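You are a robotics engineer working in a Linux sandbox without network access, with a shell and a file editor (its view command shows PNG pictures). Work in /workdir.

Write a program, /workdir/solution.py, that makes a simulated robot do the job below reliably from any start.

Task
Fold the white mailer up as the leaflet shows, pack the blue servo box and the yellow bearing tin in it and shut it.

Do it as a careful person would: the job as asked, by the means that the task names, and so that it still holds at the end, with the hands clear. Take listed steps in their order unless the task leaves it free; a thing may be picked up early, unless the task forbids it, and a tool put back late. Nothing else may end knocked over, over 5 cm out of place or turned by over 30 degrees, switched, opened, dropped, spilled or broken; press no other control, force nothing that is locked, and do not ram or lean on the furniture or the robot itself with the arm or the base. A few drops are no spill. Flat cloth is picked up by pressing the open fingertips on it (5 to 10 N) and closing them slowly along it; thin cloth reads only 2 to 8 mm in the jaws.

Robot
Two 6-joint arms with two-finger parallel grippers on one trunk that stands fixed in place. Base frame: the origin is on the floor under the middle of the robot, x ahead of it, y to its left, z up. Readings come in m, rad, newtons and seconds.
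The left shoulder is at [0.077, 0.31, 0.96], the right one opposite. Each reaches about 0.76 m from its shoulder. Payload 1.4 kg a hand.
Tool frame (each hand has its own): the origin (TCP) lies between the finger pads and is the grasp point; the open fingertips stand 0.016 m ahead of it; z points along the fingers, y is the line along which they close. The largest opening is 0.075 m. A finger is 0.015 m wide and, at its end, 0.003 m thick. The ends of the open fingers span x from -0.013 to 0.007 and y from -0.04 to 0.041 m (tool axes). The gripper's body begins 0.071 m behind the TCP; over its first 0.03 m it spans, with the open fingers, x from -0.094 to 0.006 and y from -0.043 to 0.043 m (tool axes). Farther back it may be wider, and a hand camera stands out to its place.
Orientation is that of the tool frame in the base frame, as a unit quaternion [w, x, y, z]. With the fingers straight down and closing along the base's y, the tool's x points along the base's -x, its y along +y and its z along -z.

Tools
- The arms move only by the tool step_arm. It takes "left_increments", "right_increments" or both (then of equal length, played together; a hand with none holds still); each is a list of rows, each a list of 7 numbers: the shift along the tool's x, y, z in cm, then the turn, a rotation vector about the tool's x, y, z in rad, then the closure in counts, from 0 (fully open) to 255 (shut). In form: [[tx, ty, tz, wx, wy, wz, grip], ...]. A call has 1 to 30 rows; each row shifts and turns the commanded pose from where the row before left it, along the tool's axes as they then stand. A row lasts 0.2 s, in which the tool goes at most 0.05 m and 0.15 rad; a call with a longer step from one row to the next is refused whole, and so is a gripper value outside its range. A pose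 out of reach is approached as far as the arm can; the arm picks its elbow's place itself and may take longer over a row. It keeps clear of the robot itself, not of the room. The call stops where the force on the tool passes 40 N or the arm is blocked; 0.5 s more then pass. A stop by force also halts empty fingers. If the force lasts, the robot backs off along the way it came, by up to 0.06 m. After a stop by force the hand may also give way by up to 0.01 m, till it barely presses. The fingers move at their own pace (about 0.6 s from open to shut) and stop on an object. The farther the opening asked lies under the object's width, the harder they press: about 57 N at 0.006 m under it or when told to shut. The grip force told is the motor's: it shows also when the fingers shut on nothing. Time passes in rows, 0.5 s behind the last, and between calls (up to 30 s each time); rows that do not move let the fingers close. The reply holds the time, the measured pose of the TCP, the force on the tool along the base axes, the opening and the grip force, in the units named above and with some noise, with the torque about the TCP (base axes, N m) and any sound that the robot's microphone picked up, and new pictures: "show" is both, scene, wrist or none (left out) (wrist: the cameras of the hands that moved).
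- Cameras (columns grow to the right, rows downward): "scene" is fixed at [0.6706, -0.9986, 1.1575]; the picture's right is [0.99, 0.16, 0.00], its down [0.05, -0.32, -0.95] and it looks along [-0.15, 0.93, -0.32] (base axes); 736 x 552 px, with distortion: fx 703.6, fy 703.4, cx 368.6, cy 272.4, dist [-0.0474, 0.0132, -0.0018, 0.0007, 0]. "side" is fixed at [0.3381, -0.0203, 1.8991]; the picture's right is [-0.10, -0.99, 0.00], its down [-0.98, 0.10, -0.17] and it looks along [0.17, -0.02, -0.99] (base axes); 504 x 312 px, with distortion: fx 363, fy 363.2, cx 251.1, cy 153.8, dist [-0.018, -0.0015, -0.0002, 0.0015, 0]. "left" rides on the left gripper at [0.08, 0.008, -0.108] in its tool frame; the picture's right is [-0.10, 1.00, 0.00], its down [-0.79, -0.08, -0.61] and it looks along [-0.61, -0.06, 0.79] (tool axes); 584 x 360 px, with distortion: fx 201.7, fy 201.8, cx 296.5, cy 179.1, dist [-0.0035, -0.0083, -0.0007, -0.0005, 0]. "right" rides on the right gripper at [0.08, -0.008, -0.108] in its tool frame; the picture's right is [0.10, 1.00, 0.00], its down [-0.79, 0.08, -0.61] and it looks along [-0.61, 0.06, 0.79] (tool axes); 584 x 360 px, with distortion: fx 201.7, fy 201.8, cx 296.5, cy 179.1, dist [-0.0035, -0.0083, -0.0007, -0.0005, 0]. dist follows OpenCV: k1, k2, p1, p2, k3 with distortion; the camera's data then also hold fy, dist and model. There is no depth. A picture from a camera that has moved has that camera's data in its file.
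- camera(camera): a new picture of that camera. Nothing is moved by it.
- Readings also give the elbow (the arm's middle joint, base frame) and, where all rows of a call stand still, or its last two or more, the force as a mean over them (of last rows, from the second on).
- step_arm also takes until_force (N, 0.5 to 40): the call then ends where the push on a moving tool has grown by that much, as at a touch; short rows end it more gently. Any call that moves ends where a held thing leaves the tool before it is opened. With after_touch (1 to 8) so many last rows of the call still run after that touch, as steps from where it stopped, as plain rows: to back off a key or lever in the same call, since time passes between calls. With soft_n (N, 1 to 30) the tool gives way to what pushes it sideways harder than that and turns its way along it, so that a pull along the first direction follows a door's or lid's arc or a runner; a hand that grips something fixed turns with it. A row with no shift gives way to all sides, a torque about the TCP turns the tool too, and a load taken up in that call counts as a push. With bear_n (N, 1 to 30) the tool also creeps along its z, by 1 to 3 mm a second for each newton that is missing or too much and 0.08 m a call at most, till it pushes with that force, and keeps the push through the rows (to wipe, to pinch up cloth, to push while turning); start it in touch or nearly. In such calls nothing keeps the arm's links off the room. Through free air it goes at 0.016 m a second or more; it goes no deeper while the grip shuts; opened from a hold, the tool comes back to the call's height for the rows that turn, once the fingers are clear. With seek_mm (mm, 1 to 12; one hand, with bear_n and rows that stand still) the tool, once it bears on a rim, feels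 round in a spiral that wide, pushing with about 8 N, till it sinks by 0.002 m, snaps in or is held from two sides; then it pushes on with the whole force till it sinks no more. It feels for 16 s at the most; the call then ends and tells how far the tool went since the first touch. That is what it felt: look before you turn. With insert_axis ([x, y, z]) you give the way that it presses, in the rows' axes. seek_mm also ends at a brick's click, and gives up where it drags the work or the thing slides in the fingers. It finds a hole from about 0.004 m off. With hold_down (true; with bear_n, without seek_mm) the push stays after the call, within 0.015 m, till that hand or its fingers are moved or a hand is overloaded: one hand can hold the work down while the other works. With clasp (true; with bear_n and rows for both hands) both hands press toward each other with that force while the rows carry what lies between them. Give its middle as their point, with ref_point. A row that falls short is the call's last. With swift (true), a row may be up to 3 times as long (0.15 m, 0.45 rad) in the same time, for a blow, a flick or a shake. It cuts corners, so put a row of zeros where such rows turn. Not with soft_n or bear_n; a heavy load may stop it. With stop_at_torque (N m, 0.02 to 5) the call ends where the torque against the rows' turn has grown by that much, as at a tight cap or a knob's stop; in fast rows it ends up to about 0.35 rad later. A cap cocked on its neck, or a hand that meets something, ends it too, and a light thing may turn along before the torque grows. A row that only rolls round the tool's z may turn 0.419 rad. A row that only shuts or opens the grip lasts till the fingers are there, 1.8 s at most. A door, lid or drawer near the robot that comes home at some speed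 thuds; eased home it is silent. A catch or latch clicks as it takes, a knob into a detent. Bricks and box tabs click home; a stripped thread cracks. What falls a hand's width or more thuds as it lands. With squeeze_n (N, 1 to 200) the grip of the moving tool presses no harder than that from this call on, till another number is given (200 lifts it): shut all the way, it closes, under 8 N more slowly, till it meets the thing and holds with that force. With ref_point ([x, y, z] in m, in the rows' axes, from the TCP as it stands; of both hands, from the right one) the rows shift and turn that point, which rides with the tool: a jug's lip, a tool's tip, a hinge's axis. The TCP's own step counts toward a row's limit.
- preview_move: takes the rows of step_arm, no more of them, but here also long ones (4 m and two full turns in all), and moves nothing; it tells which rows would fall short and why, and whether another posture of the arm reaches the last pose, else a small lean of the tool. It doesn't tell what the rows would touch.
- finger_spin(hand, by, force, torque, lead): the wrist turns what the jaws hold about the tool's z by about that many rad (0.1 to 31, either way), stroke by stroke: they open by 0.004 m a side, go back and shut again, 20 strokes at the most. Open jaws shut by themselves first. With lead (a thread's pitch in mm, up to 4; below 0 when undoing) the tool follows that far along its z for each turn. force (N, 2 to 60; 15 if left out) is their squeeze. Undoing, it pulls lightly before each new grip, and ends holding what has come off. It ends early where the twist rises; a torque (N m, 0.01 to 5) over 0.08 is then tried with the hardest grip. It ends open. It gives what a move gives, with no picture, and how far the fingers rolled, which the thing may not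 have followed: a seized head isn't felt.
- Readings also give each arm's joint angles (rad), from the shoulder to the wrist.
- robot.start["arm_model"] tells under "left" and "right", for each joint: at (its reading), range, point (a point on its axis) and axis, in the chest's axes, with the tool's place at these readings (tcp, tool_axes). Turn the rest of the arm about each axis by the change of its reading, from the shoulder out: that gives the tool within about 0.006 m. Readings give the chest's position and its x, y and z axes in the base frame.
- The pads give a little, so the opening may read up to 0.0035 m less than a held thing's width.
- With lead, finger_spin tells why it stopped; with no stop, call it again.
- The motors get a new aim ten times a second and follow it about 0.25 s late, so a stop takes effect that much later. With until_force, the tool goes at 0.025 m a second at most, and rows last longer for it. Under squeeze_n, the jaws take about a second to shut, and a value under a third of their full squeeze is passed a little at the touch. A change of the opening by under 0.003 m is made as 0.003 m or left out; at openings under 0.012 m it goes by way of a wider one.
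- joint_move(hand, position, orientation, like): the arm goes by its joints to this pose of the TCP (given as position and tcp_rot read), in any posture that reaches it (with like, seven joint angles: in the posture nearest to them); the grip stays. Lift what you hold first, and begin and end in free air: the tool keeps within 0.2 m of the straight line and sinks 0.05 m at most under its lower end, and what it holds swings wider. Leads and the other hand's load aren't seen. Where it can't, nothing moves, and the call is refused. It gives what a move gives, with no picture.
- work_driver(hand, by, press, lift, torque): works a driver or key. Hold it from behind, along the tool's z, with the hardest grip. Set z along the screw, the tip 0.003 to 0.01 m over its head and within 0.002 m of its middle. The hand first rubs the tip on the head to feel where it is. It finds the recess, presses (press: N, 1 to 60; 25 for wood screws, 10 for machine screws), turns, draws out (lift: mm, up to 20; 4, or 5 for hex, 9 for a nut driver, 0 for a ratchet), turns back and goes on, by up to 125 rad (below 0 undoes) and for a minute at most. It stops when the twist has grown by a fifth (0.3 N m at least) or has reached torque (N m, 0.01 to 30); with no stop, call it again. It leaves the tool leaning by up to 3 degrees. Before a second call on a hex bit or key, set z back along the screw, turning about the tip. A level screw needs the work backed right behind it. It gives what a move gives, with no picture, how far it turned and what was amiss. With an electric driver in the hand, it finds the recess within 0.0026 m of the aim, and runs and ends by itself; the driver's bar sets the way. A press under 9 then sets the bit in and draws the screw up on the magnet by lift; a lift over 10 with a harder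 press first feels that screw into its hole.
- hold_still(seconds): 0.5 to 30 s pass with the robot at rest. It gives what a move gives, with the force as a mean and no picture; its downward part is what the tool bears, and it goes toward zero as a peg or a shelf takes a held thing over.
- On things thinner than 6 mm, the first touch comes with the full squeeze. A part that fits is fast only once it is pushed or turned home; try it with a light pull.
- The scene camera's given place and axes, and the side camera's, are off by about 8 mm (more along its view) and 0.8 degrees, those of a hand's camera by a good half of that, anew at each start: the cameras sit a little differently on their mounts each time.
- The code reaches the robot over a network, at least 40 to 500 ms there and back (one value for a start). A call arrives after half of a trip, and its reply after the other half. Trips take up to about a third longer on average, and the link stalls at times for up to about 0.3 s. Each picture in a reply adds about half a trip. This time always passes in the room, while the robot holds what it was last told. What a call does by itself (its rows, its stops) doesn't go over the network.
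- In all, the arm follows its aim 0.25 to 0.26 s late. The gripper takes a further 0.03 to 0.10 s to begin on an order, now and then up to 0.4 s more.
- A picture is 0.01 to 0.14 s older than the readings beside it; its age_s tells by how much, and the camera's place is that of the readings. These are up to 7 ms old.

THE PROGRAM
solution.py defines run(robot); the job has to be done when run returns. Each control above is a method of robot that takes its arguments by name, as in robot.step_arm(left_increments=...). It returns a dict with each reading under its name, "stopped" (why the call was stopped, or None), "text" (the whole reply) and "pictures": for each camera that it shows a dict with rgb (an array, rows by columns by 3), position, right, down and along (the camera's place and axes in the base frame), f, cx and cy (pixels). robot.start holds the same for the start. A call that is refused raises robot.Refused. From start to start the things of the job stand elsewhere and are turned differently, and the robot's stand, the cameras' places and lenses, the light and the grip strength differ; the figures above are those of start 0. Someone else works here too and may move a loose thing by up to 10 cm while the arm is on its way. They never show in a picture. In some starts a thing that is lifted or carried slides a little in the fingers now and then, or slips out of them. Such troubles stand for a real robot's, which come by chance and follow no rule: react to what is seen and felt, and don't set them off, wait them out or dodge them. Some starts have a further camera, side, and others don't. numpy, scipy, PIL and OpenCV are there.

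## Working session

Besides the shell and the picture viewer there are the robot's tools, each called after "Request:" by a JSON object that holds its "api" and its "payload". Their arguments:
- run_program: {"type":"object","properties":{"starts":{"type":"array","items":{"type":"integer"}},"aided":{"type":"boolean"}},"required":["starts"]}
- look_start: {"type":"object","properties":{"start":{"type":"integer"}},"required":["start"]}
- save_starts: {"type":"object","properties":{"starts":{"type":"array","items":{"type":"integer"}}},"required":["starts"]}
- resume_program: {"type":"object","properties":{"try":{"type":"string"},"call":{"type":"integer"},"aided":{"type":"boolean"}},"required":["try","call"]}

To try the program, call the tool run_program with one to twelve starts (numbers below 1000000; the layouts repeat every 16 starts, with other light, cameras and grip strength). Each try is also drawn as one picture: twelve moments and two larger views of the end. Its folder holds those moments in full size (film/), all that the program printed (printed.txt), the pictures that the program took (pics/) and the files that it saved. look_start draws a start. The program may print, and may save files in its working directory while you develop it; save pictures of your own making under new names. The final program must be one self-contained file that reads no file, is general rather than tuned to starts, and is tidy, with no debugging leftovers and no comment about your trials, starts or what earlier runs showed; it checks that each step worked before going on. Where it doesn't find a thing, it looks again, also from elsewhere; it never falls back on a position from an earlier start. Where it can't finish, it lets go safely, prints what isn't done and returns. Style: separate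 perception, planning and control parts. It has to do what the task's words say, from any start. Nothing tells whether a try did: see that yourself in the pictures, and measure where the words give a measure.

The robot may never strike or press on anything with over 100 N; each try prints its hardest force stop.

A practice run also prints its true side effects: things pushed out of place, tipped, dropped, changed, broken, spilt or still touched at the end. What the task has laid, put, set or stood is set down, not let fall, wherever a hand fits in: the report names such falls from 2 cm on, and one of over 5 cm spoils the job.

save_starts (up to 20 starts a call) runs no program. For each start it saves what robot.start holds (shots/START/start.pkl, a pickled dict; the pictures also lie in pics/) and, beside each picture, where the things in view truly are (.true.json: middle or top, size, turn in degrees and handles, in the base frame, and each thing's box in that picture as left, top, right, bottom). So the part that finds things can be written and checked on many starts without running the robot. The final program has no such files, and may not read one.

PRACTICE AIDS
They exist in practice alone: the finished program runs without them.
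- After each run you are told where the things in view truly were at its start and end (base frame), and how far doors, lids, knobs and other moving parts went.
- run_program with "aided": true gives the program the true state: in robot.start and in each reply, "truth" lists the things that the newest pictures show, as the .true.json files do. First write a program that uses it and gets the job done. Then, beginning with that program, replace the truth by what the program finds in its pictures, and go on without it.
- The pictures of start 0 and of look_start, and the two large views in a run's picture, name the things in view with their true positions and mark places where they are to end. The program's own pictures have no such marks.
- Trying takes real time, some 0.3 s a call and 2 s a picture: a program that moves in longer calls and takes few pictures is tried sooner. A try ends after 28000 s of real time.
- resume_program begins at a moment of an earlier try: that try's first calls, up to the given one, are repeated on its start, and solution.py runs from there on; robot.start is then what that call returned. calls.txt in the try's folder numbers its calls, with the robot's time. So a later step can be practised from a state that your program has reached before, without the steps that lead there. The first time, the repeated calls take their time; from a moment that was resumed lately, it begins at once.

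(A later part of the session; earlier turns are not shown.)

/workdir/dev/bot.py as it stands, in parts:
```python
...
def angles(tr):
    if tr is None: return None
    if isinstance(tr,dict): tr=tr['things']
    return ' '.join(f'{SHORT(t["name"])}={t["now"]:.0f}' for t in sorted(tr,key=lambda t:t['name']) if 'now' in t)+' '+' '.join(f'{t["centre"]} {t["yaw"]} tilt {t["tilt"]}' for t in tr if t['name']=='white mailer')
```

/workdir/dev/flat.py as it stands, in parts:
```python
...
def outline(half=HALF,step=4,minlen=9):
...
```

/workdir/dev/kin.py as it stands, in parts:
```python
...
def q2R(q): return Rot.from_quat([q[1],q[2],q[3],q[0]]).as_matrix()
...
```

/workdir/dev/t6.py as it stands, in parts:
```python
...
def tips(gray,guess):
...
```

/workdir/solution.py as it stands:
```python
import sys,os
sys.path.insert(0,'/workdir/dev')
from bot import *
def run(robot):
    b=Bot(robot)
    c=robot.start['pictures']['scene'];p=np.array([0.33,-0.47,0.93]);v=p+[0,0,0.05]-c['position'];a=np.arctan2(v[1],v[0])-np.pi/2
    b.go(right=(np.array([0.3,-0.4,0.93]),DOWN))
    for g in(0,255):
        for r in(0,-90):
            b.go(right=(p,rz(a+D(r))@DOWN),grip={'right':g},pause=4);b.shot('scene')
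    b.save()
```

```bash
mkdir -p /workdir/src && cd /workdir/src && cat > 10_geometry.py <<'E'
import cv2
import numpy as np
from scipy.ndimage import gaussian_filter, map_coordinates
from scipy.optimize import least_squares
from scipy.spatial.transform import Rotation

# ======================================================================================
# Geometry
# ======================================================================================

rad, deg = np.radians, np.degrees
HANDS = ("left", "right")
SIDE = {"left": -1, "right": 1}
OTHER = {"left": "right", "right": "left"}
TABLE_Z = 0.74


class Unfinished(Exception):
    """The job cannot go on; the message says what is not done."""


def mm(*values):
    return np.array(values, float) / 1000


def unit(v):
    v = np.asarray(v, float)
    return v / np.linalg.norm(v)


def wrap(angle):
    return (angle + np.pi) % (2 * np.pi) - np.pi


def rot_x(a):
    c, s = np.cos(a), np.sin(a)
    return np.array([[1, 0, 0], [0, c, -s], [0, s, c]])


def rot_y(a):
    c, s = np.cos(a), np.sin(a)
    return np.array([[c, 0, s], [0, 1, 0], [-s, 0, c]])


def rot_z(a):
    c, s = np.cos(a), np.sin(a)
    return np.array([[c, -s, 0], [s, c, 0], [0, 0, 1]])


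def rot_exp(w):
    return cv2.Rodrigues(np.array(w, float))[0]


def rot_log(R):
    return Rotation.from_matrix(R).as_rotvec()


def pose(p=(0, 0, 0), R=None):
    """A 4 x 4 rigid transform."""
    T = np.eye(4)
    T[:3, 3] = p
    if R is not None:
        T[:3, :3] = R
    return T


def nudge(v):
    """The small transform given by a shift and a rotation vector."""
    return pose(v[:3], rot_exp(v[3:]))


def inverse(T):
    return pose(-T[:3, :3].T @ T[:3, 3], T[:3, :3].T)


def apply(T, points):
    return np.asarray(points) @ T[:3, :3].T + T[:3, 3]


def on_table(x, y, yaw):
    return pose((x, y, TABLE_Z), rot_z(yaw))


def yaw_of(T):
    return np.arctan2(T[1, 0], T[0, 0])


def gap(A, B):
    """Distance and angle between two poses."""
    return np.linalg.norm(A[:3, 3] - B[:3, 3]), np.linalg.norm(rot_log(A[:3, :3].T @ B[:3, :3]))


def blend(A, B, t):
    turn = rot_exp(t * rot_log(A[:3, :3].T @ B[:3, :3]))
    return pose(A[:3, 3] + t * (B[:3, 3] - A[:3, 3]), A[:3, :3] @ turn)


def attitude(fingers, camera_side):
    """Tool axes from the way the fingers point and the side that the camera is on."""
    z = unit(fingers)
    x = unit(np.asarray(camera_side, float) - z * (z @ camera_side))
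    return np.column_stack([x, np.cross(z, x), z])


E
cat > 20_arm.py <<'E'
# ======================================================================================
# Arm model
# ======================================================================================

DOWN = np.diag([-1.0, 1.0, -1.0])
JOINT_LOW = np.array([-2.583, -1.536, 0.39, -1.536, 0.035, -2.059])
JOINT_HIGH = np.array([3.019, 2.059, 3.054, 1.536, 3.107, 2.059])
JOINT_STIFFNESS = np.array([80.0, 80.0, 80.0, 10.0, 10.0, 10.0])
JOINT_FRICTION = rad(np.array([0.25, 0.65, 0.45, 0.4, 0.35, 0.35]))
UPPER_ARM, FOREARM, FOREARM_BEND = 0.264, np.hypot(0.245, 0.06), np.arctan2(0.06, 0.245)
WRIST_LINK = 0.074
WRIST_TO_TCP = mm(44, 0, 166.3)
TIP = mm(0, 0, 16)
OPENING = 0.075


def arm_root(hand):
    return np.array([0.06, -0.3 * SIDE[hand], 0.96])


def arm_chain(hand, q):
    """The TCP's pose, and a point on and the direction of each joint's axis."""
    s, root = SIDE[hand], arm_root(hand)
    R1 = rot_z(s * q[0])
    shoulder = root + 0.02 * R1[:, 0]
    elbow = shoulder + UPPER_ARM * (R1 @ rot_y(q[1]))[:, 2]
    wrist = elbow + FOREARM * (R1 @ rot_y(q[1] + q[2] - FOREARM_BEND))[:, 2]
    R4 = R1 @ rot_y(q[1] + q[2] + q[3] - np.pi)
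    centre = wrist - WRIST_LINK * R4[:, 2]
    R5 = R4 @ rot_x(-s * (q[4] - np.pi / 2))
    R = R5 @ rot_z(-s * q[5]) @ DOWN
    points = np.array([root, shoulder, elbow, wrist, centre, centre])
    axes = np.array([[0, 0, s], R1[:, 1], R1[:, 1], R1[:, 1], -s * R4[:, 0], -s * R5[:, 2]])
    return pose(centre + R @ WRIST_TO_TCP, R), points, axes


def forward(hand, q):
    return arm_chain(hand, q)[0]


def backward(hand, T):
    """Joint angles for a pose of the TCP; beyond reach the arm is stretched toward it."""
    s = SIDE[hand]
    centre = T[:3, 3] - T[:3, :3] @ WRIST_TO_TCP - arm_root(hand)
    swing = np.arctan2(centre[1], centre[0])
    M = rot_z(-swing) @ T[:3, :3] @ DOWN
    pitch, roll = np.arctan2(M[0, 2], M[2, 2]), np.arctan2(M[1, 0], M[1, 1])
    lean = -np.arcsin(np.clip(M[1, 2], -1, 1))
    r = np.hypot(centre[0], centre[1]) - 0.02 + WRIST_LINK * np.sin(pitch)
    z = centre[2] + WRIST_LINK * np.cos(pitch)
    cosine = (r * r + z * z - UPPER_ARM**2 - FOREARM**2) / (2 * UPPER_ARM * FOREARM)
    bend = np.arccos(np.clip(cosine, -1, 1))
    q2 = np.arctan2(r, z) - np.arctan2(FOREARM * np.sin(bend), UPPER_ARM + FOREARM * np.cos(bend))
    q3 = bend + FOREARM_BEND
    return np.array([s * swing, q2, q3, pitch + np.pi - q2 - q3, np.pi / 2 - s * lean, -s * roll])


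def joint_room(q):
    """The least distance of any joint from its end."""
    return min((q - JOINT_LOW).min(), (JOINT_HIGH - q).min())


def joint_load(hand, q, point, force):
    """The joint torques that exert a force at a point of the hand."""
    _, points, axes = arm_chain(hand, q)
    return np.cross(axes, point - points) @ force


def weight_load(hand, q):
    """The joint torques from the arm's own weight."""
    T, points, axes = arm_chain(hand, q)
    masses = np.array([1.47, 0.98, 0.47, 0.4, 0.6])
    centres = np.array([(points[1] + points[2]) / 2, (points[2] + points[3]) / 2,
                        0.3 * points[3] + 0.7 * points[4],
                        points[4] + 0.03 * T[:3, 2], points[4] + 0.09 * T[:3, 2]])
    borne = np.arange(1, 6)[None, :] >= np.arange(6)[:, None]
    moment = ((centres[None] - points[:, None]) * (borne * masses)[..., None]).sum(1)
    return 9.81 * (axes[:, 1] * moment[:, 0] - axes[:, 0] * moment[:, 1])


class ArmModel:
    """Where a hand and its camera truly are for given motor readings.

    The errors are rows of six: joint offsets, sag per newton metre, gain, the play in
    the gears, the place of the arm's root, and the camera's seat on the hand.
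    """

    SPREAD = np.array([[0.03] * 6,
                       [0.001, 0.002, 0.002, 0.015, 0.015, 0.001],
                       [0.006] * 6,
                       [0.002, 0.001, 0.001, 0.001, 0.001, 0.001],
                       [0.004] * 3 + [0.004] * 3,
                       [0.007] * 3 + [0.008] * 3])
    MIDDLE = np.array([0.6, 1.0, 1.3, 0.9, np.pi / 2, 0.0])

    def __init__(self, hand, seat):
        self.hand, self.seat = hand, seat
        self.errors = np.zeros((6, 6))

    def _joint_error(self, q, heading, load=None):
        offset, sag, gain, play = self.errors[:4]
        load = weight_load(self.hand, q) if load is None else load
        return offset + sag * load + gain * (q - self.MIDDLE) + play * heading

    def _root(self):
        root = pose(arm_root(self.hand))
        return root @ nudge(self.errors[4]) @ inverse(root)

    def tool(self, q, heading=0.0, load=None):
        return self._root() @ forward(self.hand, q + self._joint_error(q, heading, load))

    def camera_in_tool(self):
        return pose(self.errors[5, :3]) @ self.seat @ pose(R=rot_exp(self.errors[5, 3:]))

    def joints(self, T, heading=0.0):
        """The motor readings at which the TCP truly has this pose."""
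        wanted = backward(self.hand, inverse(self._root()) @ T)
        q = wanted - self.errors[0]
        return wanted - self._joint_error(q, heading)

    def reaches(self, T, room=0.03):
        return joint_room(self.joints(T)) > room


E
cat > 30_mailer.py <<'E'
# ======================================================================================
# The mailer: its die line in mm, from the middle of the floor, x right, y toward the lid
# ======================================================================================

BOARD = 0.003


def mirrored(outline):
    return [(-x, y) for x, y in outline[::-1]]


def both_halves(half):
    return list(half) + mirrored(half)


def flipped(outline):
    return [(x, -y) for x, y in outline[::-1]]


EAR = [(95, 60.3), (144.7, 60.3), (147.9, 63.5), (147.9, 98.7), (124, 112.3), (95, 114.6)]
WING = [(87.3, 118.7), (101, 122), (112.2, 130.3), (124.7, 143.9), (137.8, 165.2),
        (137.8, 202.2), (87.3, 219.6)]
TUCK = [(83.4, 225.3), (83.4, 258.5), (80.8, 267.5), (73.3, 275.2), (63.5, 277.8)]
NOTCH = [(0, -106), (7.5, -108.5), (11.5, -116.8)]

# name: (parent, a point on the crease, the crease's direction, outline anticlockwise)
PANELS = {
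    "floor": (None, None, None, both_halves([(98.3, -56.5), (98.3, 56.5)])),
    "front wall": ("floor", (0, -56.5), (-1, 0),
                   mirrored(NOTCH[1:]) + NOTCH + [(95, -116.8), (95, -56.5), (-95, -56.5),
                                                  (-95, -116.8)]),
    "back wall": ("floor", (0, 56.5), (1, 0), both_halves([(95, 56.5), (95, 115.5)])),
    "lid": ("back wall", (0, 115.5), (1, 0), both_halves([(87.3, 115.5), (87.3, 225.3)])),
    "tuck flap": ("lid", (0, 225.3), (1, 0), both_halves(TUCK)),
}
for _hand, _s in SIDE.items():
    for _name, _parent, _crease, _outline in (
        ("front ear", "front wall", 95, flipped(EAR)),
        ("back ear", "back wall", 95, EAR),
        ("lid wing", "lid", 87.3, WING),
        ("outer wall", "floor", 98.3, [(98.3, -58.3), (157.3, -58.3), (157.3, 58.3), (98.3, 58.3)]),
        ("wall top", f"{_hand} outer wall", 157.3,
         [(157.3, -54.4), (164.2, -54.4), (164.2, 54.4), (157.3, 54.4)]),
        ("inner wall", f"{_hand} wall top", 164.2,
         [(164.2, -54.4), (222.8, -51.6), (222.8, 51.6), (164.2, 54.4)]),
    ):
        PANELS[f"{_hand} {_name}"] = (_parent, (_s * _crease, 0), (0, -_s),
                                      _outline if _s > 0 else mirrored(_outline))
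CREASES = [name for name in PANELS if name != "floor"]


def panel_poses(angles):
    """For each panel the transform from the flat blank to its folded place."""
    poses = {"floor": np.eye(4)}
    for name in CREASES:
        parent, point, direction, _ = PANELS[name]
        hinge = np.append(mm(*point), BOARD / 2)
        R = rot_exp(np.append(direction, 0) * angles.get(name, 0.0))
        poses[name] = poses[parent] @ pose(hinge - R @ hinge, R)
    return poses


def blank_mask(x, y):
    """Which of these places (m) the flat blank covers."""
    image = np.zeros((1200, 1200), np.uint8)
    for *_, outline in PANELS.values():
        cv2.fillPoly(image, [np.round(np.array(outline) * 2 + 600).astype(np.int32)], 1)
    return map_coordinates(image, [y * 2000 + 600, x * 2000 + 600], order=0) > 0


def blank_rim(step=4.0):
    """Points on the outer rim of the flat blank's upper face, and their outward normals."""
    points, normals = [], []
    for *_, outline in PANELS.values():
        for a, b in zip(np.array(outline), np.roll(outline, -1, 0)):
            length = np.linalg.norm(b - a)
            count = int(length / step) if length > 9 else 0
            for t in (np.arange(count) + 0.5) / max(count, 1):
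                points.append((a + t * (b - a)) / 1000)
                normals.append([(b[1] - a[1]) / length, (a[0] - b[0]) / length])
    points, normals = np.array(points), np.array(normals)
    outside = ~blank_mask(*(points + 0.005 * normals).T)
    at_tab = (abs(points[:, 0]) > 0.22) & (abs(abs(points[:, 1]) - 0.03) < 0.014)
    keep = outside & ~at_tab
    return (np.column_stack([points[keep], np.full(keep.sum(), BOARD)]),
            np.column_stack([normals[keep], np.zeros(keep.sum())]))


E
cat > 40_perception.py <<'E'
# ======================================================================================
# Perception
# ======================================================================================

class View:
    """A picture with its lens and the camera's pose (x right, y down, z along)."""

    def __init__(self, picture):
        self.rgb = np.ascontiguousarray(picture["rgb"])
        u, _, v = np.linalg.svd(np.array([picture[k] for k in ("right", "down", "along")], float).T)
        self.pose = pose(picture["position"], u @ v)
        self.focal = np.array([picture["f"], picture.get("fy", picture["f"])], float)
        self.centre = np.array([picture["cx"], picture["cy"]], float)
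        self.distortion = np.array(picture.get("dist", np.zeros(5)), float)
        self.size = np.array(self.rgb.shape[1::-1])
        colour = self.rgb.astype(np.float32)
        self.grey = gaussian_filter(colour.mean(2), 0.7)
        self.blue = gaussian_filter(np.log(colour[..., 2] + 15), 0.7)
        self.paleness = gaussian_filter(np.log((colour[..., 2] + 8) / (colour[..., 0] + 8)), 1.0)
        dark = (self.grey < 0.42 * np.percentile(self.grey, 85)).astype(np.uint8)
        self.dark = cv2.morphologyEx(dark, cv2.MORPH_OPEN, np.ones((5, 5), np.uint8))

    def project(self, points, camera=None):
        """Pixels of points; those behind the camera land far outside the picture."""
        camera = self.pose if camera is None else camera
        local = (points - camera[:3, 3]) @ camera[:3, :3]
        depth = np.maximum(local[..., 2], 1e-4)
        x, y = local[..., 0] / depth, local[..., 1] / depth
        k1, k2, p1, p2, k3 = self.distortion
        r2 = np.minimum(x * x + y * y, 1.2 * ((self.size / 2 / self.focal)**2).sum())
        scale = 1 + r2 * (k1 + r2 * (k2 + r2 * k3))
        xc, yc = np.clip(x, -2, 2), np.clip(y, -2, 2)
        bent = np.stack([x * scale + 2 * p1 * xc * yc + p2 * (r2 + 2 * xc * xc),
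                         y * scale + p1 * (r2 + 2 * yc * yc) + 2 * p2 * xc * yc], -1)
        return bent * self.focal + self.centre

    def inside(self, pixels, border=3):
        return ((pixels > border) & (pixels < self.size - 1 - border)).all(-1)

    def rays(self, pixels):
        lens = np.array([[self.focal[0], 0, self.centre[0]], [0, self.focal[1], self.centre[1]],
                         [0, 0, 1]])
        flat = cv2.undistortPoints(np.asarray(pixels, float).reshape(-1, 1, 2), lens,
                                   self.distortion).reshape(-1, 2)
        return np.column_stack([flat, np.ones(len(flat))]) @ self.pose[:3, :3].T

    def on_plane(self, pixels, z):
        rays, eye = self.rays(pixels), self.pose[:3, 3]
        return eye + rays * ((z - eye[2]) / np.minimum(rays[:, 2], -1e-3))[:, None]


def sample(image, pixels, order=1):
    return map_coordinates(image, [pixels[..., 1], pixels[..., 0]], order=order, mode="nearest")


def search_blank(views, near=None):
    """The flat blank's rough place on the table by its shape, and how well it matches."""
    cell, half = 0.004, 75
    centre, reach = ((0.42, 0.0), (80, 110)) if near is None else (near[:2, 3], (36, 36))
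    xs, ys = (c + cell * np.arange(-r - half, r + half + 1) for c, r in zip(centre, reach))
    table = np.stack([*np.meshgrid(xs, ys), np.full((len(ys), len(xs)), TABLE_Z + BOARD)], -1)
    evidence = np.zeros(table.shape[:2], np.float32)
    for view in views:
        pixels = view.project(table)
        seen = view.inside(pixels) & (sample(view.dark, pixels, 0) == 0)
        pale = sample(view.paleness, pixels)
        if seen.sum() > 500:
            wood = np.percentile(pale[seen], 25)
            white = max(np.percentile(pale[seen], 97), wood + 0.2)
            evidence += seen * np.clip((pale - (wood + white) / 2) * 3 / (white - wood), -1, 1)
    evidence = np.clip(evidence, -1, 1).astype(np.float32)
    x, y = np.meshgrid(*[cell * np.arange(-half, half + 1)] * 2)
    mask = blank_mask(x, y).astype(np.float32)
    template = (2 * mask - 1) * np.abs(mask - gaussian_filter(mask, 4))
    template /= np.abs(template).sum()
    yaws = np.arange(-180, 180, 3.0) if near is None else deg(yaw_of(near)) + np.arange(-45, 46, 1.5)
    best = (-1.0, None)
    for yaw in yaws:
        turn = cv2.getRotationMatrix2D((half, half), -yaw, 1)
        scores = cv2.matchTemplate(evidence, cv2.warpAffine(template, turn, template.shape),
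                                   cv2.TM_CCORR)
        _, score, _, (i, j) = cv2.minMaxLoc(scores)
        if score > best[0]:
            best = (score, on_table(xs[i + half], ys[j + half], rad(yaw)))
    return best[1], best[0]


RIM, RIM_NORMALS = blank_rim()


def strongest_step(steps, offsets):
    """For each row of a filter's answers the place of its peak, between samples, and its height."""
    k = np.clip(steps.argmax(1), 1, len(offsets) - 2)
    a, b, c = (steps[np.arange(len(k)), k + d] for d in (-1, 0, 1))
    fraction = np.clip(0.5 * (a - c) / np.minimum(a - 2 * b + c, -1e-9), -1, 1)
    return offsets[k] + fraction * (offsets[1] - offsets[0]), b


class Sighting:
    """A camera's pose in the flat blank's frame, fitted to the rim in one picture."""

    def __init__(self, view, blank):
        start, shift = inverse(blank) @ view.pose, np.zeros(6)
        hidden = cv2.dilate(view.dark, np.ones((7, 7), np.uint8))
        along = np.cross([0, 0, 1], RIM_NORMALS)

        def camera(v):
            return pose(start[:3, 3] + v[:3], rot_exp(v[3:]) @ start[:3, :3])

        self.count = 0
        for radius in (14, 10, 7, 5, 3, 3):
            pixels = view.project(RIM, camera(shift))
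            tangent = view.project(RIM + 0.001 * along, camera(shift)) - pixels
            normal = np.column_stack([-tangent[:, 1], tangent[:, 0]])
            normal /= np.linalg.norm(normal, axis=1)[:, None] + 1e-9
            offsets = np.arange(-radius - 0.5, radius + 0.6, 0.5)
            profile = sample(view.paleness if radius > 5 else view.blue,
                             pixels[:, None] + offsets[None, :, None] * normal[:, None])
            offset, height = strongest_step(profile[:, :-2] - profile[:, 2:], offsets[1:-1])
            found = pixels + offset[:, None] * normal
            use = (height > 0.035) & view.inside(found) & (sample(hidden, found, 0) == 0)
            if use.sum() < 40:
                return

            def misfit(v):
                off = ((view.project(RIM[use], camera(v)) - found[use]) * normal[use]).sum(1)
                return np.concatenate([off, 20 * v[:3], 4 * v[3:]])

            fit = least_squares(misfit, shift, loss="cauchy", f_scale=max(0.5, radius / 5),
                                x_scale=0.01, max_nfev=12)
            shift = fit.x
        close = np.abs(fit.fun[:-6]) < 0.8
        if close.mean() > 0.7:
            self.count = close.sum()
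        self.camera = camera(shift)
        self.covariance = 0.35 * np.linalg.inv(fit.jac.T @ fit.jac)

    def misfit(self, camera, slack=0.0):
        """How far another pose of the camera lies from the sighting, in standard deviations."""
        off = np.concatenate([camera[:3, 3] - self.camera[:3, 3],
                              rot_log(camera[:3, :3] @ self.camera[:3, :3].T)])
        spread = self.covariance + np.diag([0.0004 + slack] * 3 + [0.0015 + 3 * slack] * 3)**2
        return np.linalg.solve(np.linalg.cholesky(spread), off)


FINGERTIP_CORNERS = np.array([mm(6.0, -38.8, 14.0), mm(6.0, 38.8, 14.0)])


def find_fingertips(views, seat):
    """The pixels of the open fingertips, which stay dark in all pictures of a hand's camera."""
    brightest = np.max([v.rgb.mean(2) / np.percentile(v.grey, 85) for v in views], 0)
    found = []
    for u, v in views[0].project(FINGERTIP_CORNERS, seat).astype(int) - 20:
        window = cv2.resize(brightest[v:v + 48, u:u + 41].astype(np.float32), None, fx=5, fy=5,
                            interpolation=cv2.INTER_CUBIC)
        level = (np.percentile(window[-50:], 8) + np.median(window[:60])) / 2
        count, labels, stats, _ = cv2.connectedComponentsWithStats((window < level).astype(np.uint8))
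        rows, columns = np.nonzero(labels == 1 + stats[1:, 4].argmax()) if count > 1 else ([0], [0])
        top = np.min(rows)
        if top < 3:
            return None
        found.append([u + (columns[rows < top + 8].mean() + 0.5) / 5 - 0.5, v + top / 5 - 0.5])
    return np.array(found)


def calibrate(arms, records, fingertips, places):
    """Fit the arms' errors and the blank's places to the sightings of the flat blank.

    A record is (hand, joints, heading, sighting, index into places). Returns the places
    and each record's misfit.
    """
    loads = [weight_load(hand, q) for hand, q, *_ in records]

    def unpack(x):
        for k, hand in enumerate(HANDS):
            arms[hand].errors = x[36 * k:36 * k + 36].reshape(6, 6) * ArmModel.SPREAD
        return [on_table(*v) for v in 0.01 * x[72:].reshape(-1, 3)]

    def sighting_misfits(x):
        blanks = unpack(x)
        seats = {hand: arms[hand].camera_in_tool() for hand in HANDS}
        return [seen.misfit(inverse(blanks[k]) @ arms[hand].tool(q, heading, load) @ seats[hand])
                for (hand, q, heading, seen, k), load in zip(records, loads)]

    def misfit(x):
        parts = sighting_misfits(x)
        for hand, (view, pixels) in fingertips.items():
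            seat = arms[hand].camera_in_tool()
            parts.append((view.project(FINGERTIP_CORNERS, seat) - pixels).ravel() / 0.25)
        off = np.concatenate(parts)
        return np.concatenate([off / (1 + (off / 4)**2)**0.25, x[:72]])

    start = np.concatenate([(arms[hand].errors / ArmModel.SPREAD).ravel() for hand in HANDS]
                           + [100 * np.array([*T[:2, 3], yaw_of(T)]) for T in places])
    x = least_squares(misfit, start, max_nfev=10, ftol=1e-4).x
    return unpack(x), [np.linalg.norm(m) for m in sighting_misfits(x)]


E
cd /workdir; cat > dev/core.py <<'E'
import glob
for _f in sorted(glob.glob('/workdir/src/[0-9]*.py')): exec(compile(open(_f).read(),_f,'exec'))
np.set_printoptions(precision=4,suppress=True,linewidth=170)
E
cat > dev/t7.py <<'E'
from core import *
import pickle,json,time
for s in range(16):
    d=pickle.load(open(f'/workdir/shots/{s}/start.pkl','rb'));m=[t for t in json.load(open(f'/workdir/shots/{s}/pics/000_side.true.json'))['things'] if t['name']=='white mailer'][0]
    o=[]
    for cams in(['scene'],['scene','side']):
        t=time.time();V=[View(d['pictures'][c]) for c in cams];T,sc=search_blank(V)
        o+=[np.round((T[:2,3]-m['centre'][:2])*1000),round(deg(yaw_of(T))-m['yaw']),round(sc,2),Sighting(V[-1],T).count]
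    print(s,*o,round(time.time()-t,1))
S=pickle.load(open('/workdir/runs/004_start1/shots.pkl','rb'));B=on_table(.37,-.06,rad(-90))
import kin
rec=[];arms={};tips={}
for h in HANDS:
    vs=[]
    for s in S:
        if s['cam']!=h: continue
        v=View(s['pic']);T=pose(s['st'][h+'_position'],kin.q2R(s['st'][h+'_tcp_rot']));arms.setdefault(h,ArmModel(h,inverse(T)@v.pose))
        b,sc=search_blank([v],B);si=Sighting(v,b);print('%.2f:%d'%(sc,si.count),end=' ')
        if si.count: rec.append((h,backward(h,T),0,si,0))
        if s['st'][h+'_gripper_width']>.07: vs.append(v)
    tips[h]=(vs[0],find_fingertips(vs,arms[h].seat))
t=time.time();P,mis=calibrate(arms,rec,tips,[B]);print(time.time()-t,P[0][:2,3],deg(yaw_of(P[0])),np.round(mis,1))
for h in HANDS: print(np.round(arms[h].errors/ArmModel.SPREAD,1).tolist())
E
python3 dev/t7.py | sed 's/  */ /g'
```

```text
0 [7. 3.] 0 0.63 333 [7. 3.] 0 0.7 314 0.5
1 [ 5. 32.] 0 0.62 317 [ 1. 28.] 0 0.53 308 0.5
2 [14. 18.] -1 0.53 347 [10. 10.] -1 0.49 279 0.5
3 [22. 28.] 1 0.48 254 [10. -4.] 1 0.35 243 0.5
4 [10. 7.] 2 0.6 269 [10. 3.] 2 0.6 228 0.4
5 [-18. -51.] 1 0.32 297 [-6. -3.] 1 0.35 340 0.5
6 [-1. 0.] -1 0.61 340 [-1. -4.] -1 0.63 279 0.5
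7 [-2. 7.] 0 0.55 330 [-6. 7.] 0 0.45 240 0.5
8 [ 12. -20.] -2 0.63 348 [ 12. -16.] -2 0.6 344 0.7
9 [10. 31.] 1 0.4 306 [-2. -1.] 1 0.36 310 0.7
10 [ 1. 15.] -2 0.61 308 [-3. 11.] 1 0.58 303 0.7
11 [-26. -15.] 1 0.52 349 [-18. -7.] 1 0.39 354 0.7
12 [ 1. 38.] 1 0.5 340 [ 1. 34.] 1 0.33 256 0.5
13 [15. 2.] 1 0.4 215 [11. 2.] 1 0.53 270 0.6
14 [ 9. 16.] 0 0.57 323 [5. 4.] 0 0.53 307 0.6
15 [ -5. -31.] 1 0.5 330 [ -1. -15.] -2 0.49 314 0.4
0.44:227 0.49:252 0.34:169 0.45:222 0.27:123 0.42:216 0.47:216 0.49:233 0.31:194 0.41:193 0.42:211 0.32:177 0.39:227 0.37:196 0.26:165 0.42:246 0.36:194 0.34:194 0.40:192 0.47:231 0.27:191 0.31:180 0.44:250 0.34:219 0.20:211 0.28:261 0.31:146 0.36:206 0.23:131 0.40:258 0.36:220 0.22:167 6.448204755783081 [ 0.3762 -0.0731] -94.35793912732865 [2.9 1.7 4.9 2.5 1.9 3.2 3.4 1.9 2.8 3.6 4.6 4.5 3.2 2.4 3. 2. 4.2 3.3 2.3 3.2 1.2 2.4 2.6 3. 1.3 1.3 5.2 5.1 2.2 3.4 5.1 2.4]
[[0.8, -0.3, 0.2, -1.3, 0.2, 0.1], [-0.0, 0.3, 0.4, 0.7, 0.7, 0.0], [-1.1, -0.1, -0.3, -0.1, -0.1, -0.0], [-0.0, -0.0, 0.0, -0.0, -0.0, -0.0], [-0.5, 0.6, 0.7, 0.8, -0.5, -0.1], [-0.5, -0.3, 0.2, 0.4, -0.1, 0.1]]
[[-1.2, -0.0, -0.3, 1.3, -1.2, 1.2], [-0.0, 0.5, 0.4, 0.8, 0.4, -0.0], [-1.3, -0.3, 1.3, 1.1, -0.0, 0.0], [-0.0, 0.0, 0.0, -0.0, 0.0, -0.0], [0.5, -0.6, 0.4, 0.3, 0.0, -0.2], [-0.1, 0.6, 1.0, 0.9, 0.6, 0.1]]
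```

```bash
cd /workdir/src && cat > 60_control.py <<'E'
# ======================================================================================
# Control
# ======================================================================================

def read_pose(reply, hand):
    w, x, y, z = reply[f"{hand}_tcp_rot"]
    return pose(reply[f"{hand}_position"], Rotation.from_quat([x, y, z, w]).as_matrix())


class Way:
    """A point on a hand's way: its true pose, opening (m) and the push (N) it is to give."""

    def __init__(self, tool, opening=None, push=(0, 0, 0)):
        self.tool, self.opening, self.push = tool, opening, np.asarray(push, float)


class Hands:
    """Moves both hands in true poses, making up for the joints' errors and friction."""

    ROWS_PER_CALL = 30

    def __init__(self, robot):
        self.robot, self.reply = robot, robot.start
        self.cameras = list(robot.start["pictures"])
        self.arms, self.command, self.goal, self.aim, self.heading = {}, {}, {}, {}, {}
        for hand in HANDS:
            tool = read_pose(self.reply, hand)
            seat = inverse(tool) @ View(robot.start["pictures"][hand]).pose
            self.arms[hand] = ArmModel(hand, seat)
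            self.command[hand] = tool
            self.goal[hand] = Way(tool, self.reply[f"{hand}_gripper_width"])
            self.aim[hand], self.heading[hand] = self.joints(hand), np.zeros(6)
        self.friction = {hand: JOINT_FRICTION.copy() for hand in HANDS}
        self.fixed = {}

    def joints(self, hand):
        return backward(hand, read_pose(self.reply, hand))

    def tool(self, hand):
        """Where the hand truly is."""
        return self.arms[hand].tool(self.joints(hand), self.heading[hand])

    def width(self, hand):
        return self.reply[f"{hand}_gripper_width"]

    def recalibrated(self):
        """Restate the hands' goals after their models have changed."""
        for hand in HANDS:
            self.goal[hand].tool = self.arms[hand].tool(self.aim[hand], self.heading[hand])

    def look(self, camera):
        view = View(self.robot.camera(camera=camera)["pictures"][camera])
        if camera in HANDS:
            view.pose = self.tool(camera) @ self.arms[camera].camera_in_tool()
        elif camera in self.fixed:
            view.pose = self.fixed[camera]
        return view

    def _rows(self, hand, way):
        """The increments that take the command to one point of a way."""
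        arm = self.arms[hand]
        q = arm.joints(way.tool, self.heading[hand])
        if joint_room(q) < -0.02:
            raise Unfinished(f"the {hand} hand cannot reach {np.round(way.tool[:3, 3], 3)}")
        self.heading[hand] = np.clip(self.heading[hand] + (q - self.aim[hand]) / 0.002, -1, 1)
        self.aim[hand], self.goal[hand] = q, way
        tip = apply(forward(hand, q), TIP)
        lead = self.friction[hand] * self.heading[hand]
        lead += joint_load(hand, q, tip, way.push) / JOINT_STIFFNESS
        return self._row_to(hand, q + lead)

    def _row_to(self, hand, q):
        target = forward(hand, np.clip(q, JOINT_LOW + 0.003, JOINT_HIGH - 0.003))
        step = inverse(self.command[hand]) @ target
        shift, turn = step[:3, 3], rot_log(step[:3, :3])
        part = min(1, 0.048 / (np.linalg.norm(shift) + 1e-9), 0.145 / (np.linalg.norm(turn) + 1e-9))
        self.command[hand] = self.command[hand] @ nudge(part * np.concatenate([shift, turn]))
        closure = int(round(255 * np.clip(1 - self.goal[hand].opening / OPENING, 0, 1)))
        return [*map(float, 100 * part * shift), *map(float, part * turn), closure]

    def _send(self, rows, **options):
        self.reply = self.robot.step_arm(**{f"{h}_increments": r for h, r in rows.items()}, **options)
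        if self.reply["stopped"] or "out of reach" in self.reply["text"]:
            for hand in rows:
                self.command[hand] = read_pose(self.reply, hand)
                self.aim[hand], self.heading[hand] = self.joints(hand), np.zeros(6)
                self.goal[hand] = Way(self.tool(hand), self.goal[hand].opening)
            return False
        return True

    def move(self, ways, step=0.03, rest=0, **options):
        """Take the hands along their ways together; false if the robot stopped short.

        ways: {hand: a pose, a Way or a list of them}; step: the longest row (m).
        """
        ways = {h: [w if isinstance(w, Way) else Way(w) for w in (v if isinstance(v, list) else [v])]
                for h, v in ways.items()}
        dense = {hand: [self.goal[hand]] for hand in ways}
        turn_step = min(0.11, 6 * step)
        for k in range(max(map(len, ways.values()))):
            legs = {h: (dense[h][-1], v[min(k, len(v) - 1)]) for h, v in ways.items()}
            gaps = np.array([gap(a.tool, b.tool) for a, b in legs.values()])
            count = max(1, int(np.ceil((gaps / [step, turn_step]).max() - 1e-6)))
            for hand, (a, b) in legs.items():
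                opening = a.opening if b.opening is None else b.opening
                dense[hand] += [Way(blend(a.tool, b.tool, t), opening, a.push + t * (b.push - a.push))
                                for t in np.arange(1, count + 1) / count]
        dense = {hand: way[1:] + way[-1:] * rest for hand, way in dense.items()}
        for hand, way in dense.items():
            for point in way:
                if not self.arms[hand].reaches(point.tool, -0.02):
                    raise Unfinished(f"the {hand} hand cannot reach {np.round(point.tool[:3, 3], 3)}")
        for first in range(0, len(next(iter(dense.values()))), self.ROWS_PER_CALL):
            rows = {hand: [self._rows(hand, point) for point in way[first:first + self.ROWS_PER_CALL]]
                    for hand, way in dense.items()}
            if not self._send(rows, **options):
                return False
        return True

    def settle(self, *hands, within=0.0012, tries=3):
        """Nudge hands in free air till their fingertips are at their goals."""
        for _ in range(tries):
            rows = {}
            for hand in hands:
                q, aim = self.joints(hand), self.aim[hand]
                off = apply(forward(hand, q), TIP) - apply(forward(hand, aim), TIP)
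                if np.linalg.norm(off) > within:
                    wrong = np.abs(aim - q) > 0.0012
                    self.heading[hand][wrong] = np.sign(aim - q)[wrong]
                    now = backward(hand, self.command[hand])
                    pull = self.heading[hand] * np.maximum(self.friction[hand],
                                                           (now - q) * self.heading[hand])
                    rows[hand] = [self._row_to(hand, np.where(wrong, aim + pull, now))]
            if not rows:
                return
            self._send(rows)


E
cat > 70_survey.py <<'E'
def park_pose(hand):
    return pose((0.25, -0.40 * SIDE[hand], 0.96), DOWN)


def survey_poses(hand, blank, count, start):
    """Varied poses from which a hand's camera sees the blank, each reachable from the last."""
    chance = np.random.default_rng(0)
    middle = apply(blank, mm(0, 30, 0))
    poses, last = [], start
    for _ in range(20000):
        p = middle + [chance.uniform(-0.13, 0.08), chance.uniform(-0.13, 0.13), chance.uniform(0.06, 0.16)]
        bearing = np.arctan2(*(p - arm_root(hand))[1::-1])
        lean, swing = chance.uniform(-45, 20), chance.uniform(-45, 45)
        roll = chance.uniform(20, 95) * (-1)**len(poses)
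        tool = pose(p, rot_z(bearing) @ rot_y(rad(lean)) @ rot_x(rad(swing)) @ rot_z(rad(roll)) @ DOWN)
        eye, sight = apply(tool, mm(80, 0, -108)), tool[:3, :3] @ [-0.45, 0, 0.89]
        spot = eye + sight * (TABLE_Z - eye[2]) / min(sight[2], -0.1)
        low = apply(tool, [mm(-95, -70, -55), mm(-95, 70, -55), mm(100, 0, -110)])[:, 2].min()
        if sight[2] > -0.7 or np.linalg.norm(spot - middle) > 0.08 or low < TABLE_Z + 0.06 or p[0] > 0.52:
            continue
        if all(joint_room(backward(hand, blend(last, tool, t))) > 0.08 for t in np.linspace(0.1, 1, 10)):
            poses.append(tool)
            last = tool
            if len(poses) == count:
                break
    return poses


def survey(hands):
    """Find the flat blank and learn from it where hands and cameras truly are."""
    hands.move({hand: Way(park_pose(hand), OPENING) for hand in HANDS})
    fixed = {name: hands.look(name) for name in hands.cameras if name not in HANDS}
    blank, _ = search_blank(fixed.values())
    records, fingertips = [], {}
    for hand in HANDS:
        views, lags = [], []
        hover = pose((0.33, -0.2 * SIDE[hand], 0.9), DOWN)
        hands.move({hand: hover})
        for tool in survey_poses(hand, blank, 8, hover):
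            hands.move({hand: tool}, rest=1)
            view = hands.look(hand)
            seen = Sighting(view, search_blank([view], blank)[0])
            views.append(view)
            if seen.count:
                records.append((hand, hands.joints(hand), hands.heading[hand].copy(), seen, 0))
            lags.append((backward(hand, hands.command[hand]) - hands.joints(hand)) * hands.heading[hand])
        hands.friction[hand] = (np.median(lags, 0) + JOINT_FRICTION) / 2
        note("friction", hand, np.round(deg(np.median(lags, 0)), 2), np.round(deg(np.std(lags, 0)), 2))
        fingertips[hand] = (views[0], find_fingertips(views, hands.arms[hand].seat))
        hands.move({hand: [hover, park_pose(hand)]})
    (blank,), misfits = calibrate(hands.arms, records, fingertips, [blank])
    note("misfits", np.round(misfits, 1))
    hands.recalibrated()
    for name, view in fixed.items():
        seen = Sighting(view, search_blank([view])[0])
        if seen.count:
            hands.fixed[name] = blank @ seen.camera
    return blank


E
cd /workdir; cat > dev/harness.py <<'E'
# development only
import pickle,glob,os,time,traceback
np.set_printoptions(precision=4,suppress=True,linewidth=170)
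_LOG=open('log.txt','w');SHOTS=[]
def note(*a): print(*a,file=_LOG,flush=True)
SHORT=lambda n:''.join(w[0] for w in n.replace('white mailer ','').split()).upper()
class Spy:
    def __init__(s,robot): s.r=robot;s.start=robot.start;s.n=0;s.Refused=robot.Refused;s.last=robot.start;s.truth={};s.tag='';s._tr(robot.start)
    def _tr(s,r):
        t=r.get('truth')
        if isinstance(t,dict): t=t['things']
        s.fresh={x['name']:x for x in t or []};s.truth.update(s.fresh)
    def __getattr__(s,name):
        f=getattr(s.r,name)
        def g(**k):
            r=f(**k);s.n+=1;s._tr(r)
            if 'time_s' in r: s.last=r
            extra=[l for l in r['text'].split('\n') if l and not any(l.startswith(k) for k in('left_','right_','chest','time_s','left joints allow','right joints allow','taken'))]
            if extra or r['stopped']: note('  #%d'%s.n,r['stopped'] or '',*extra)
            return r
        return g
_look=Hands.look
def _look2(self,camera,tag=None):
    v=_look(self,camera);sp=self.robot
    SHOTS.append(dict(tag=f'{camera} {sp.tag if tag is None else tag} #{sp.n}',cam=camera,pic=dict(rgb=v.rgb,position=v.pose[:3,3],right=v.pose[:3,0],down=v.pose[:3,1],along=v.pose[:3,2],f=v.focal[0],fy=v.focal[1],cx=v.centre[0],cy=v.centre[1],dist=v.distortion),truth=dict(sp.fresh),tools={h:self.tool(h) for h in HANDS},widths={h:self.width(h) for h in HANDS},joints={h:self.joints(h) for h in HANDS},W=getattr(self,'W',None)))
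    return v
Hands.look=_look2
def true_frame(sp):
    m=sp.truth['white mailer'];return on_table(*m['centre'][:2],rad(m['yaw']))
def angles(sp,only=None):
    m=sp.truth.get('white mailer')
    if not m: return ''
    return ' '.join(f'{SHORT(n)}={t["now"]:.0f}' for n,t in sorted(sp.fresh.items()) if 'now' in t and (SHORT(n) in only.split() if only else abs(t['now'])>0.5))+f' @{m["centre"][0]*1000:.0f},{m["centre"][1]*1000:.0f},{m["yaw"]:.0f}'+(f' tilt {m["tilt"]}' if m.get('tilt') else '')
def checkpoint(hands,name,**state):
    sp=hands.robot;d={k:v for k,v in hands.__dict__.items() if k not in('robot','reply')}
    d['arms']={h:(a.seat,a.errors) for h,a in hands.arms.items()};d['goal']={h:w.__dict__ for h,w in hands.goal.items()}
    r=sp.hold_still(seconds=0.5);hands.reply=r
    pickle.dump(dict(h=d,state=state,n=sp.n,truth=sp.truth,name=name,key=(r['time_s'],r['left_position'],r['right_position'])),open(f'ck_{name}.pkl','wb'));note(f'CHECKPOINT {name} call {sp.n}')
def restore(sp):
    r=sp.start
    if r['time_s']==0: return None,None,None
    best=None
    for f in glob.glob('/workdir/runs/*/ck_*.pkl'):
        c=pickle.load(open(f,'rb'));k=c['key'];e=abs(k[0]-r['time_s'])*0.001+np.abs(np.r_[k[1],k[2]]-np.r_[r['left_position'],r['right_position']]).sum()-1e-14*os.path.getmtime(f)
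        if best is None or e<best[0]: best=(e,c,f)
    e,c,f=best;note('resumed',f,round(e,4))
    h=Hands.__new__(Hands);h.__dict__.update(c['h']);h.robot=sp;h.reply=r;sp.n=c['n'];sp.truth={**c['truth'],**sp.truth}
    for k in HANDS:
        a=ArmModel(k,h.arms[k][0]);a.errors=h.arms[k][1];h.arms[k]=a;h.goal[k]=Way(**h.goal[k])
    return h,c['name'],c['state']
def run(robot):
    sp=Spy(robot);t=time.time()
    try: main(sp)
    except Exception: note(traceback.format_exc()[-900:])
    finally:
        note('calls',sp.n,'real',round(time.time()-t));pickle.dump(SHOTS,open('shots.pkl','wb'))
E
cat > dev/mk <<'E'
#!/bin/bash
# dev/mk experiment.py : build a development solution.py
cd /workdir; cat src/[0-9]*.py dev/harness.py dev/xlib.py $1 > solution.py; python3 -m py_compile solution.py
E
chmod +x dev/mk
cat > dev/xlib.py <<'E'
def begin(sp):
    hands,name,state=restore(sp)
    if hands is None:
        hands=Hands(sp);B=survey(hands)
        if sp.truth: hands.W=B@inverse(true_frame(sp));note('world shift',np.round((B-true_frame(sp))[:2,3]*1000,1),round(deg(yaw_of(hands.W)),1))
        checkpoint(hands,'survey',B=B);return hands,'survey',dict(B=B)
    return hands,name,state
def at(B,p,R,tip=TIP): return B@pose(mm(*p)-R@tip,R)
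def where(hands,h,B,tip=TIP): return np.round(apply(inverse(B)@hands.tool(h),tip)*1000,1)
def tilted(toward,t):
    "fingers leaning t degrees from down toward the horizontal bearing (deg)"
    return np.array([np.cos(rad(toward))*np.sin(rad(t)),np.sin(rad(toward))*np.sin(rad(t)),-np.cos(rad(t))])
def flat(b): return np.array([np.cos(rad(b)),np.sin(rad(b)),0])
E
cat > dev/x.py <<'E'
def main(sp):
    hands,name,S=begin(sp);B=S['B']
    RL=attitude([0.2,0,-1],[-1,0,0])
    hands.move({'left':at(B,(-10,0,80),RL),'right':Way(at(B,(260,0,120),attitude([0,0,-1],[0,-1,0])),0)})
    hands.move({'left':at(B,(-10,0,10),RL)});note(where(hands,'left',B))
    hands.move({'left':Way(at(B,(-10,0,3),RL),push=(0,0,-8))},step=0.003,rest=2);note('hold',where(hands,'left',B),hands.reply['left_contact_force'])
    def st(tag): note(tag,where(hands,'right',B,tip),hands.reply['right_contact_force'],angles(sp))
    for name,t,g,xh in(('vert',0,0,[0,-1,0]),('shut50',50,0,[0,-1,0]),('open50',50,OPENING,[0,-1,0]),('A30',30,0,[-1,0,0])):
        R=attitude(tilted(180,t),xh);tip=np.array([0,np.sign(-R[2,1])*(0.0025+g/2) if abs(R[2,1])>.1 else 0,0.016])
        note('---',name)
        hands.move({'right':[at(B,(250,0,60),R,tip),Way(at(B,(234,0,10),R,tip),g)]},rest=2);st('above');hands.settle('right');st('settled')
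        P=(0,0,-1.5)
        hands.move({'right':Way(at(B,(234,0,0),R,tip),push=P)},step=0.004,rest=1);st('down')
        for x in(224,218,212,206):
            hands.move({'right':Way(at(B,(x,0,0),R,tip),push=P)},step=0.003,rest=1);st(x)
        hands.look('right',name)
        for x,z in((206,3),(206,8),(203,15),(198,25),(185,35)):
            hands.move({'right':at(B,(x,0,z),R,tip)},step=0.003,rest=1);st((x,z))
        hands.look('right',name)
        hands.move({'right':at(B,(250,0,35),R,tip)},rest=1);st('back')
        if sp.truth['white mailer right inner wall']['now']>4: break
E
dev/mk dev/x.py
```

```text
(no output)
```

Request:
{"api": "run_program", "payload": {"starts": [2], "aided": true}}

```text
start 2: the program ran to its end; ended at 181 s after 107 calls; force stops 0; side effects: parcel is still touched; picture: runs/008_start2/film.png
truly, at the start (base frame, m): white mailer middle [0.41, 0.05, 0.741], turned -77.0 degrees; blue servo box middle [0.467, 0.336, 0.75], turned -33.0 degrees; white mailer inside top [0.414, 0.051, 0.743], turned -77.0 degrees; yellow bearing tin middle [0.488, -0.346, 0.748], turned 44.0 degrees; white mailer right front ear middle [0.354, -0.086, 0.741], turned to -0.0 degrees (shut 90.0, open 0.0); white mailer right outer wall middle [0.438, -0.075, 0.741], turned to -0.0 degrees (shut 90.0, open 0.0); white mailer right wall top middle [0.445, -0.107, 0.741], turned to 0.0 degrees (shut 90.0, open 0.0); white mailer right inner wall middle [0.453, -0.138, 0.741], turned to 0.0 degrees (shut 90.0, open 0.0); white mailer front wall middle [0.326, 0.031, 0.741], turned to 0.0 degrees (shut 90.0, open 0.0); white mailer right back ear middle [0.519, -0.048, 0.741], turned to 0.0 degrees (shut 90.0,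 open 0.0); white mailer back wall middle [0.494, 0.069, 0.741], turned to -0.0 degrees (shut 90.0, open 0.0); white mailer left front ear middle [0.301, 0.148, 0.741], turned to -0.0 degrees (shut 90.0, open 0.0); white mailer left outer wall middle [0.381, 0.175, 0.741], turned to -0.0 degrees (shut 90.0, open 0.0); white mailer right lid wing middle [0.601, -0.018, 0.741], turned to 0.0 degrees (shut 90.0, open 0.0); white mailer left inner wall middle [0.367, 0.238, 0.741], turned to 0.0 degrees (shut 90.0, open 0.0); white mailer left wall top middle [0.374, 0.207, 0.741], turned to 0.0 degrees (shut 90.0, open 0.0)
truly, at the end (base frame, m): white mailer middle [0.41, 0.051, 0.741], turned -77.0 degrees; blue servo box middle [0.467, 0.336, 0.75], turned -33.0 degrees; white mailer inside top [0.414, 0.052, 0.743], turned -77.0 degrees; yellow bearing tin middle [0.488, -0.346, 0.748], turned 44.0 degrees; white mailer right inner wall middle [0.452, -0.137, 0.742], turned to -0.0 degrees (shut 90.0, open 0.0); white mailer front wall middle [0.326, 0.032, 0.742], turned to 0.1 degrees (shut 90.0, open 0.0); white mailer back wall middle [0.494, 0.07, 0.741], turned to 0.0 degrees (shut 90.0, open 0.0); white mailer right wall top middle [0.445, -0.106, 0.742], turned to -0.0 degrees (shut 90.0, open 0.0); white mailer left outer wall middle [0.382, 0.176, 0.741], turned to 0.0 degrees (shut 90.0, open 0.0); white mailer left front ear middle [0.301, 0.149, 0.742], turned to 0.0 degrees (shut 90.0, open 0.0); white mailer left back ear middle [0.466, 0.187, 0.742], turned to 0.0 degrees (shut 90.0, open 0.0); white mailer right outer wall middle [0.438, -0.074, 0.742], turned to 0.0 degrees (shut 90.0, open 0.0); white mailer left wall top middle [0.374, 0.208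, 0.742], turned to -0.0 degrees (shut 90.0, open 0.0); white mailer right front ear middle [0.354, -0.084, 0.742], turned to 0.0 degrees (shut 90.0, open 0.0); white mailer right back ear middle [0.519, -0.047, 0.742], turned to 0.0 degrees (shut 90.0, open 0.0); white mailer lid middle [0.576, 0.089, 0.742], turned to -0.0 degrees (shut 90.0, open 0.0)
truly, parts that move: white mailer right front ear turns from 90 (shut) to 0 (open) degrees: -0 at the start, -0 to -0 on the way, 0 at the end; white mailer right outer wall turns from 90 (shut) to 0 (open) degrees: -0 at the start, -0 to 6.3 on the way, 0 at the end; white mailer right wall top turns from 90 (shut) to 0 (open) degrees: 0 at the start, -0.1 to 11.1 on the way, -0 at the end; white mailer right inner wall turns from 90 (shut) to 0 (open) degrees: 0 at the start, -0.1 to 10.6 on the way, -0 at the end; white mailer front wall turns from 90 (shut) to 0 (open) degrees: 0 at the start, 0 to 0.1 on the way, 0.1 at the end; white mailer right back ear turns from 90 (shut) to 0 (open) degrees: 0 at the start, 0 to 0 on the way, 0 at the end; white mailer back wall turns from 90 (shut) to 0 (open) degrees: -0 at the start, -0 to -0 on the way, 0 at the end; white mailer left front ear turns from 90 (shut) to 0 (open) degrees: -0 at the start, -0 to -0 on the way, 0 at the end
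```

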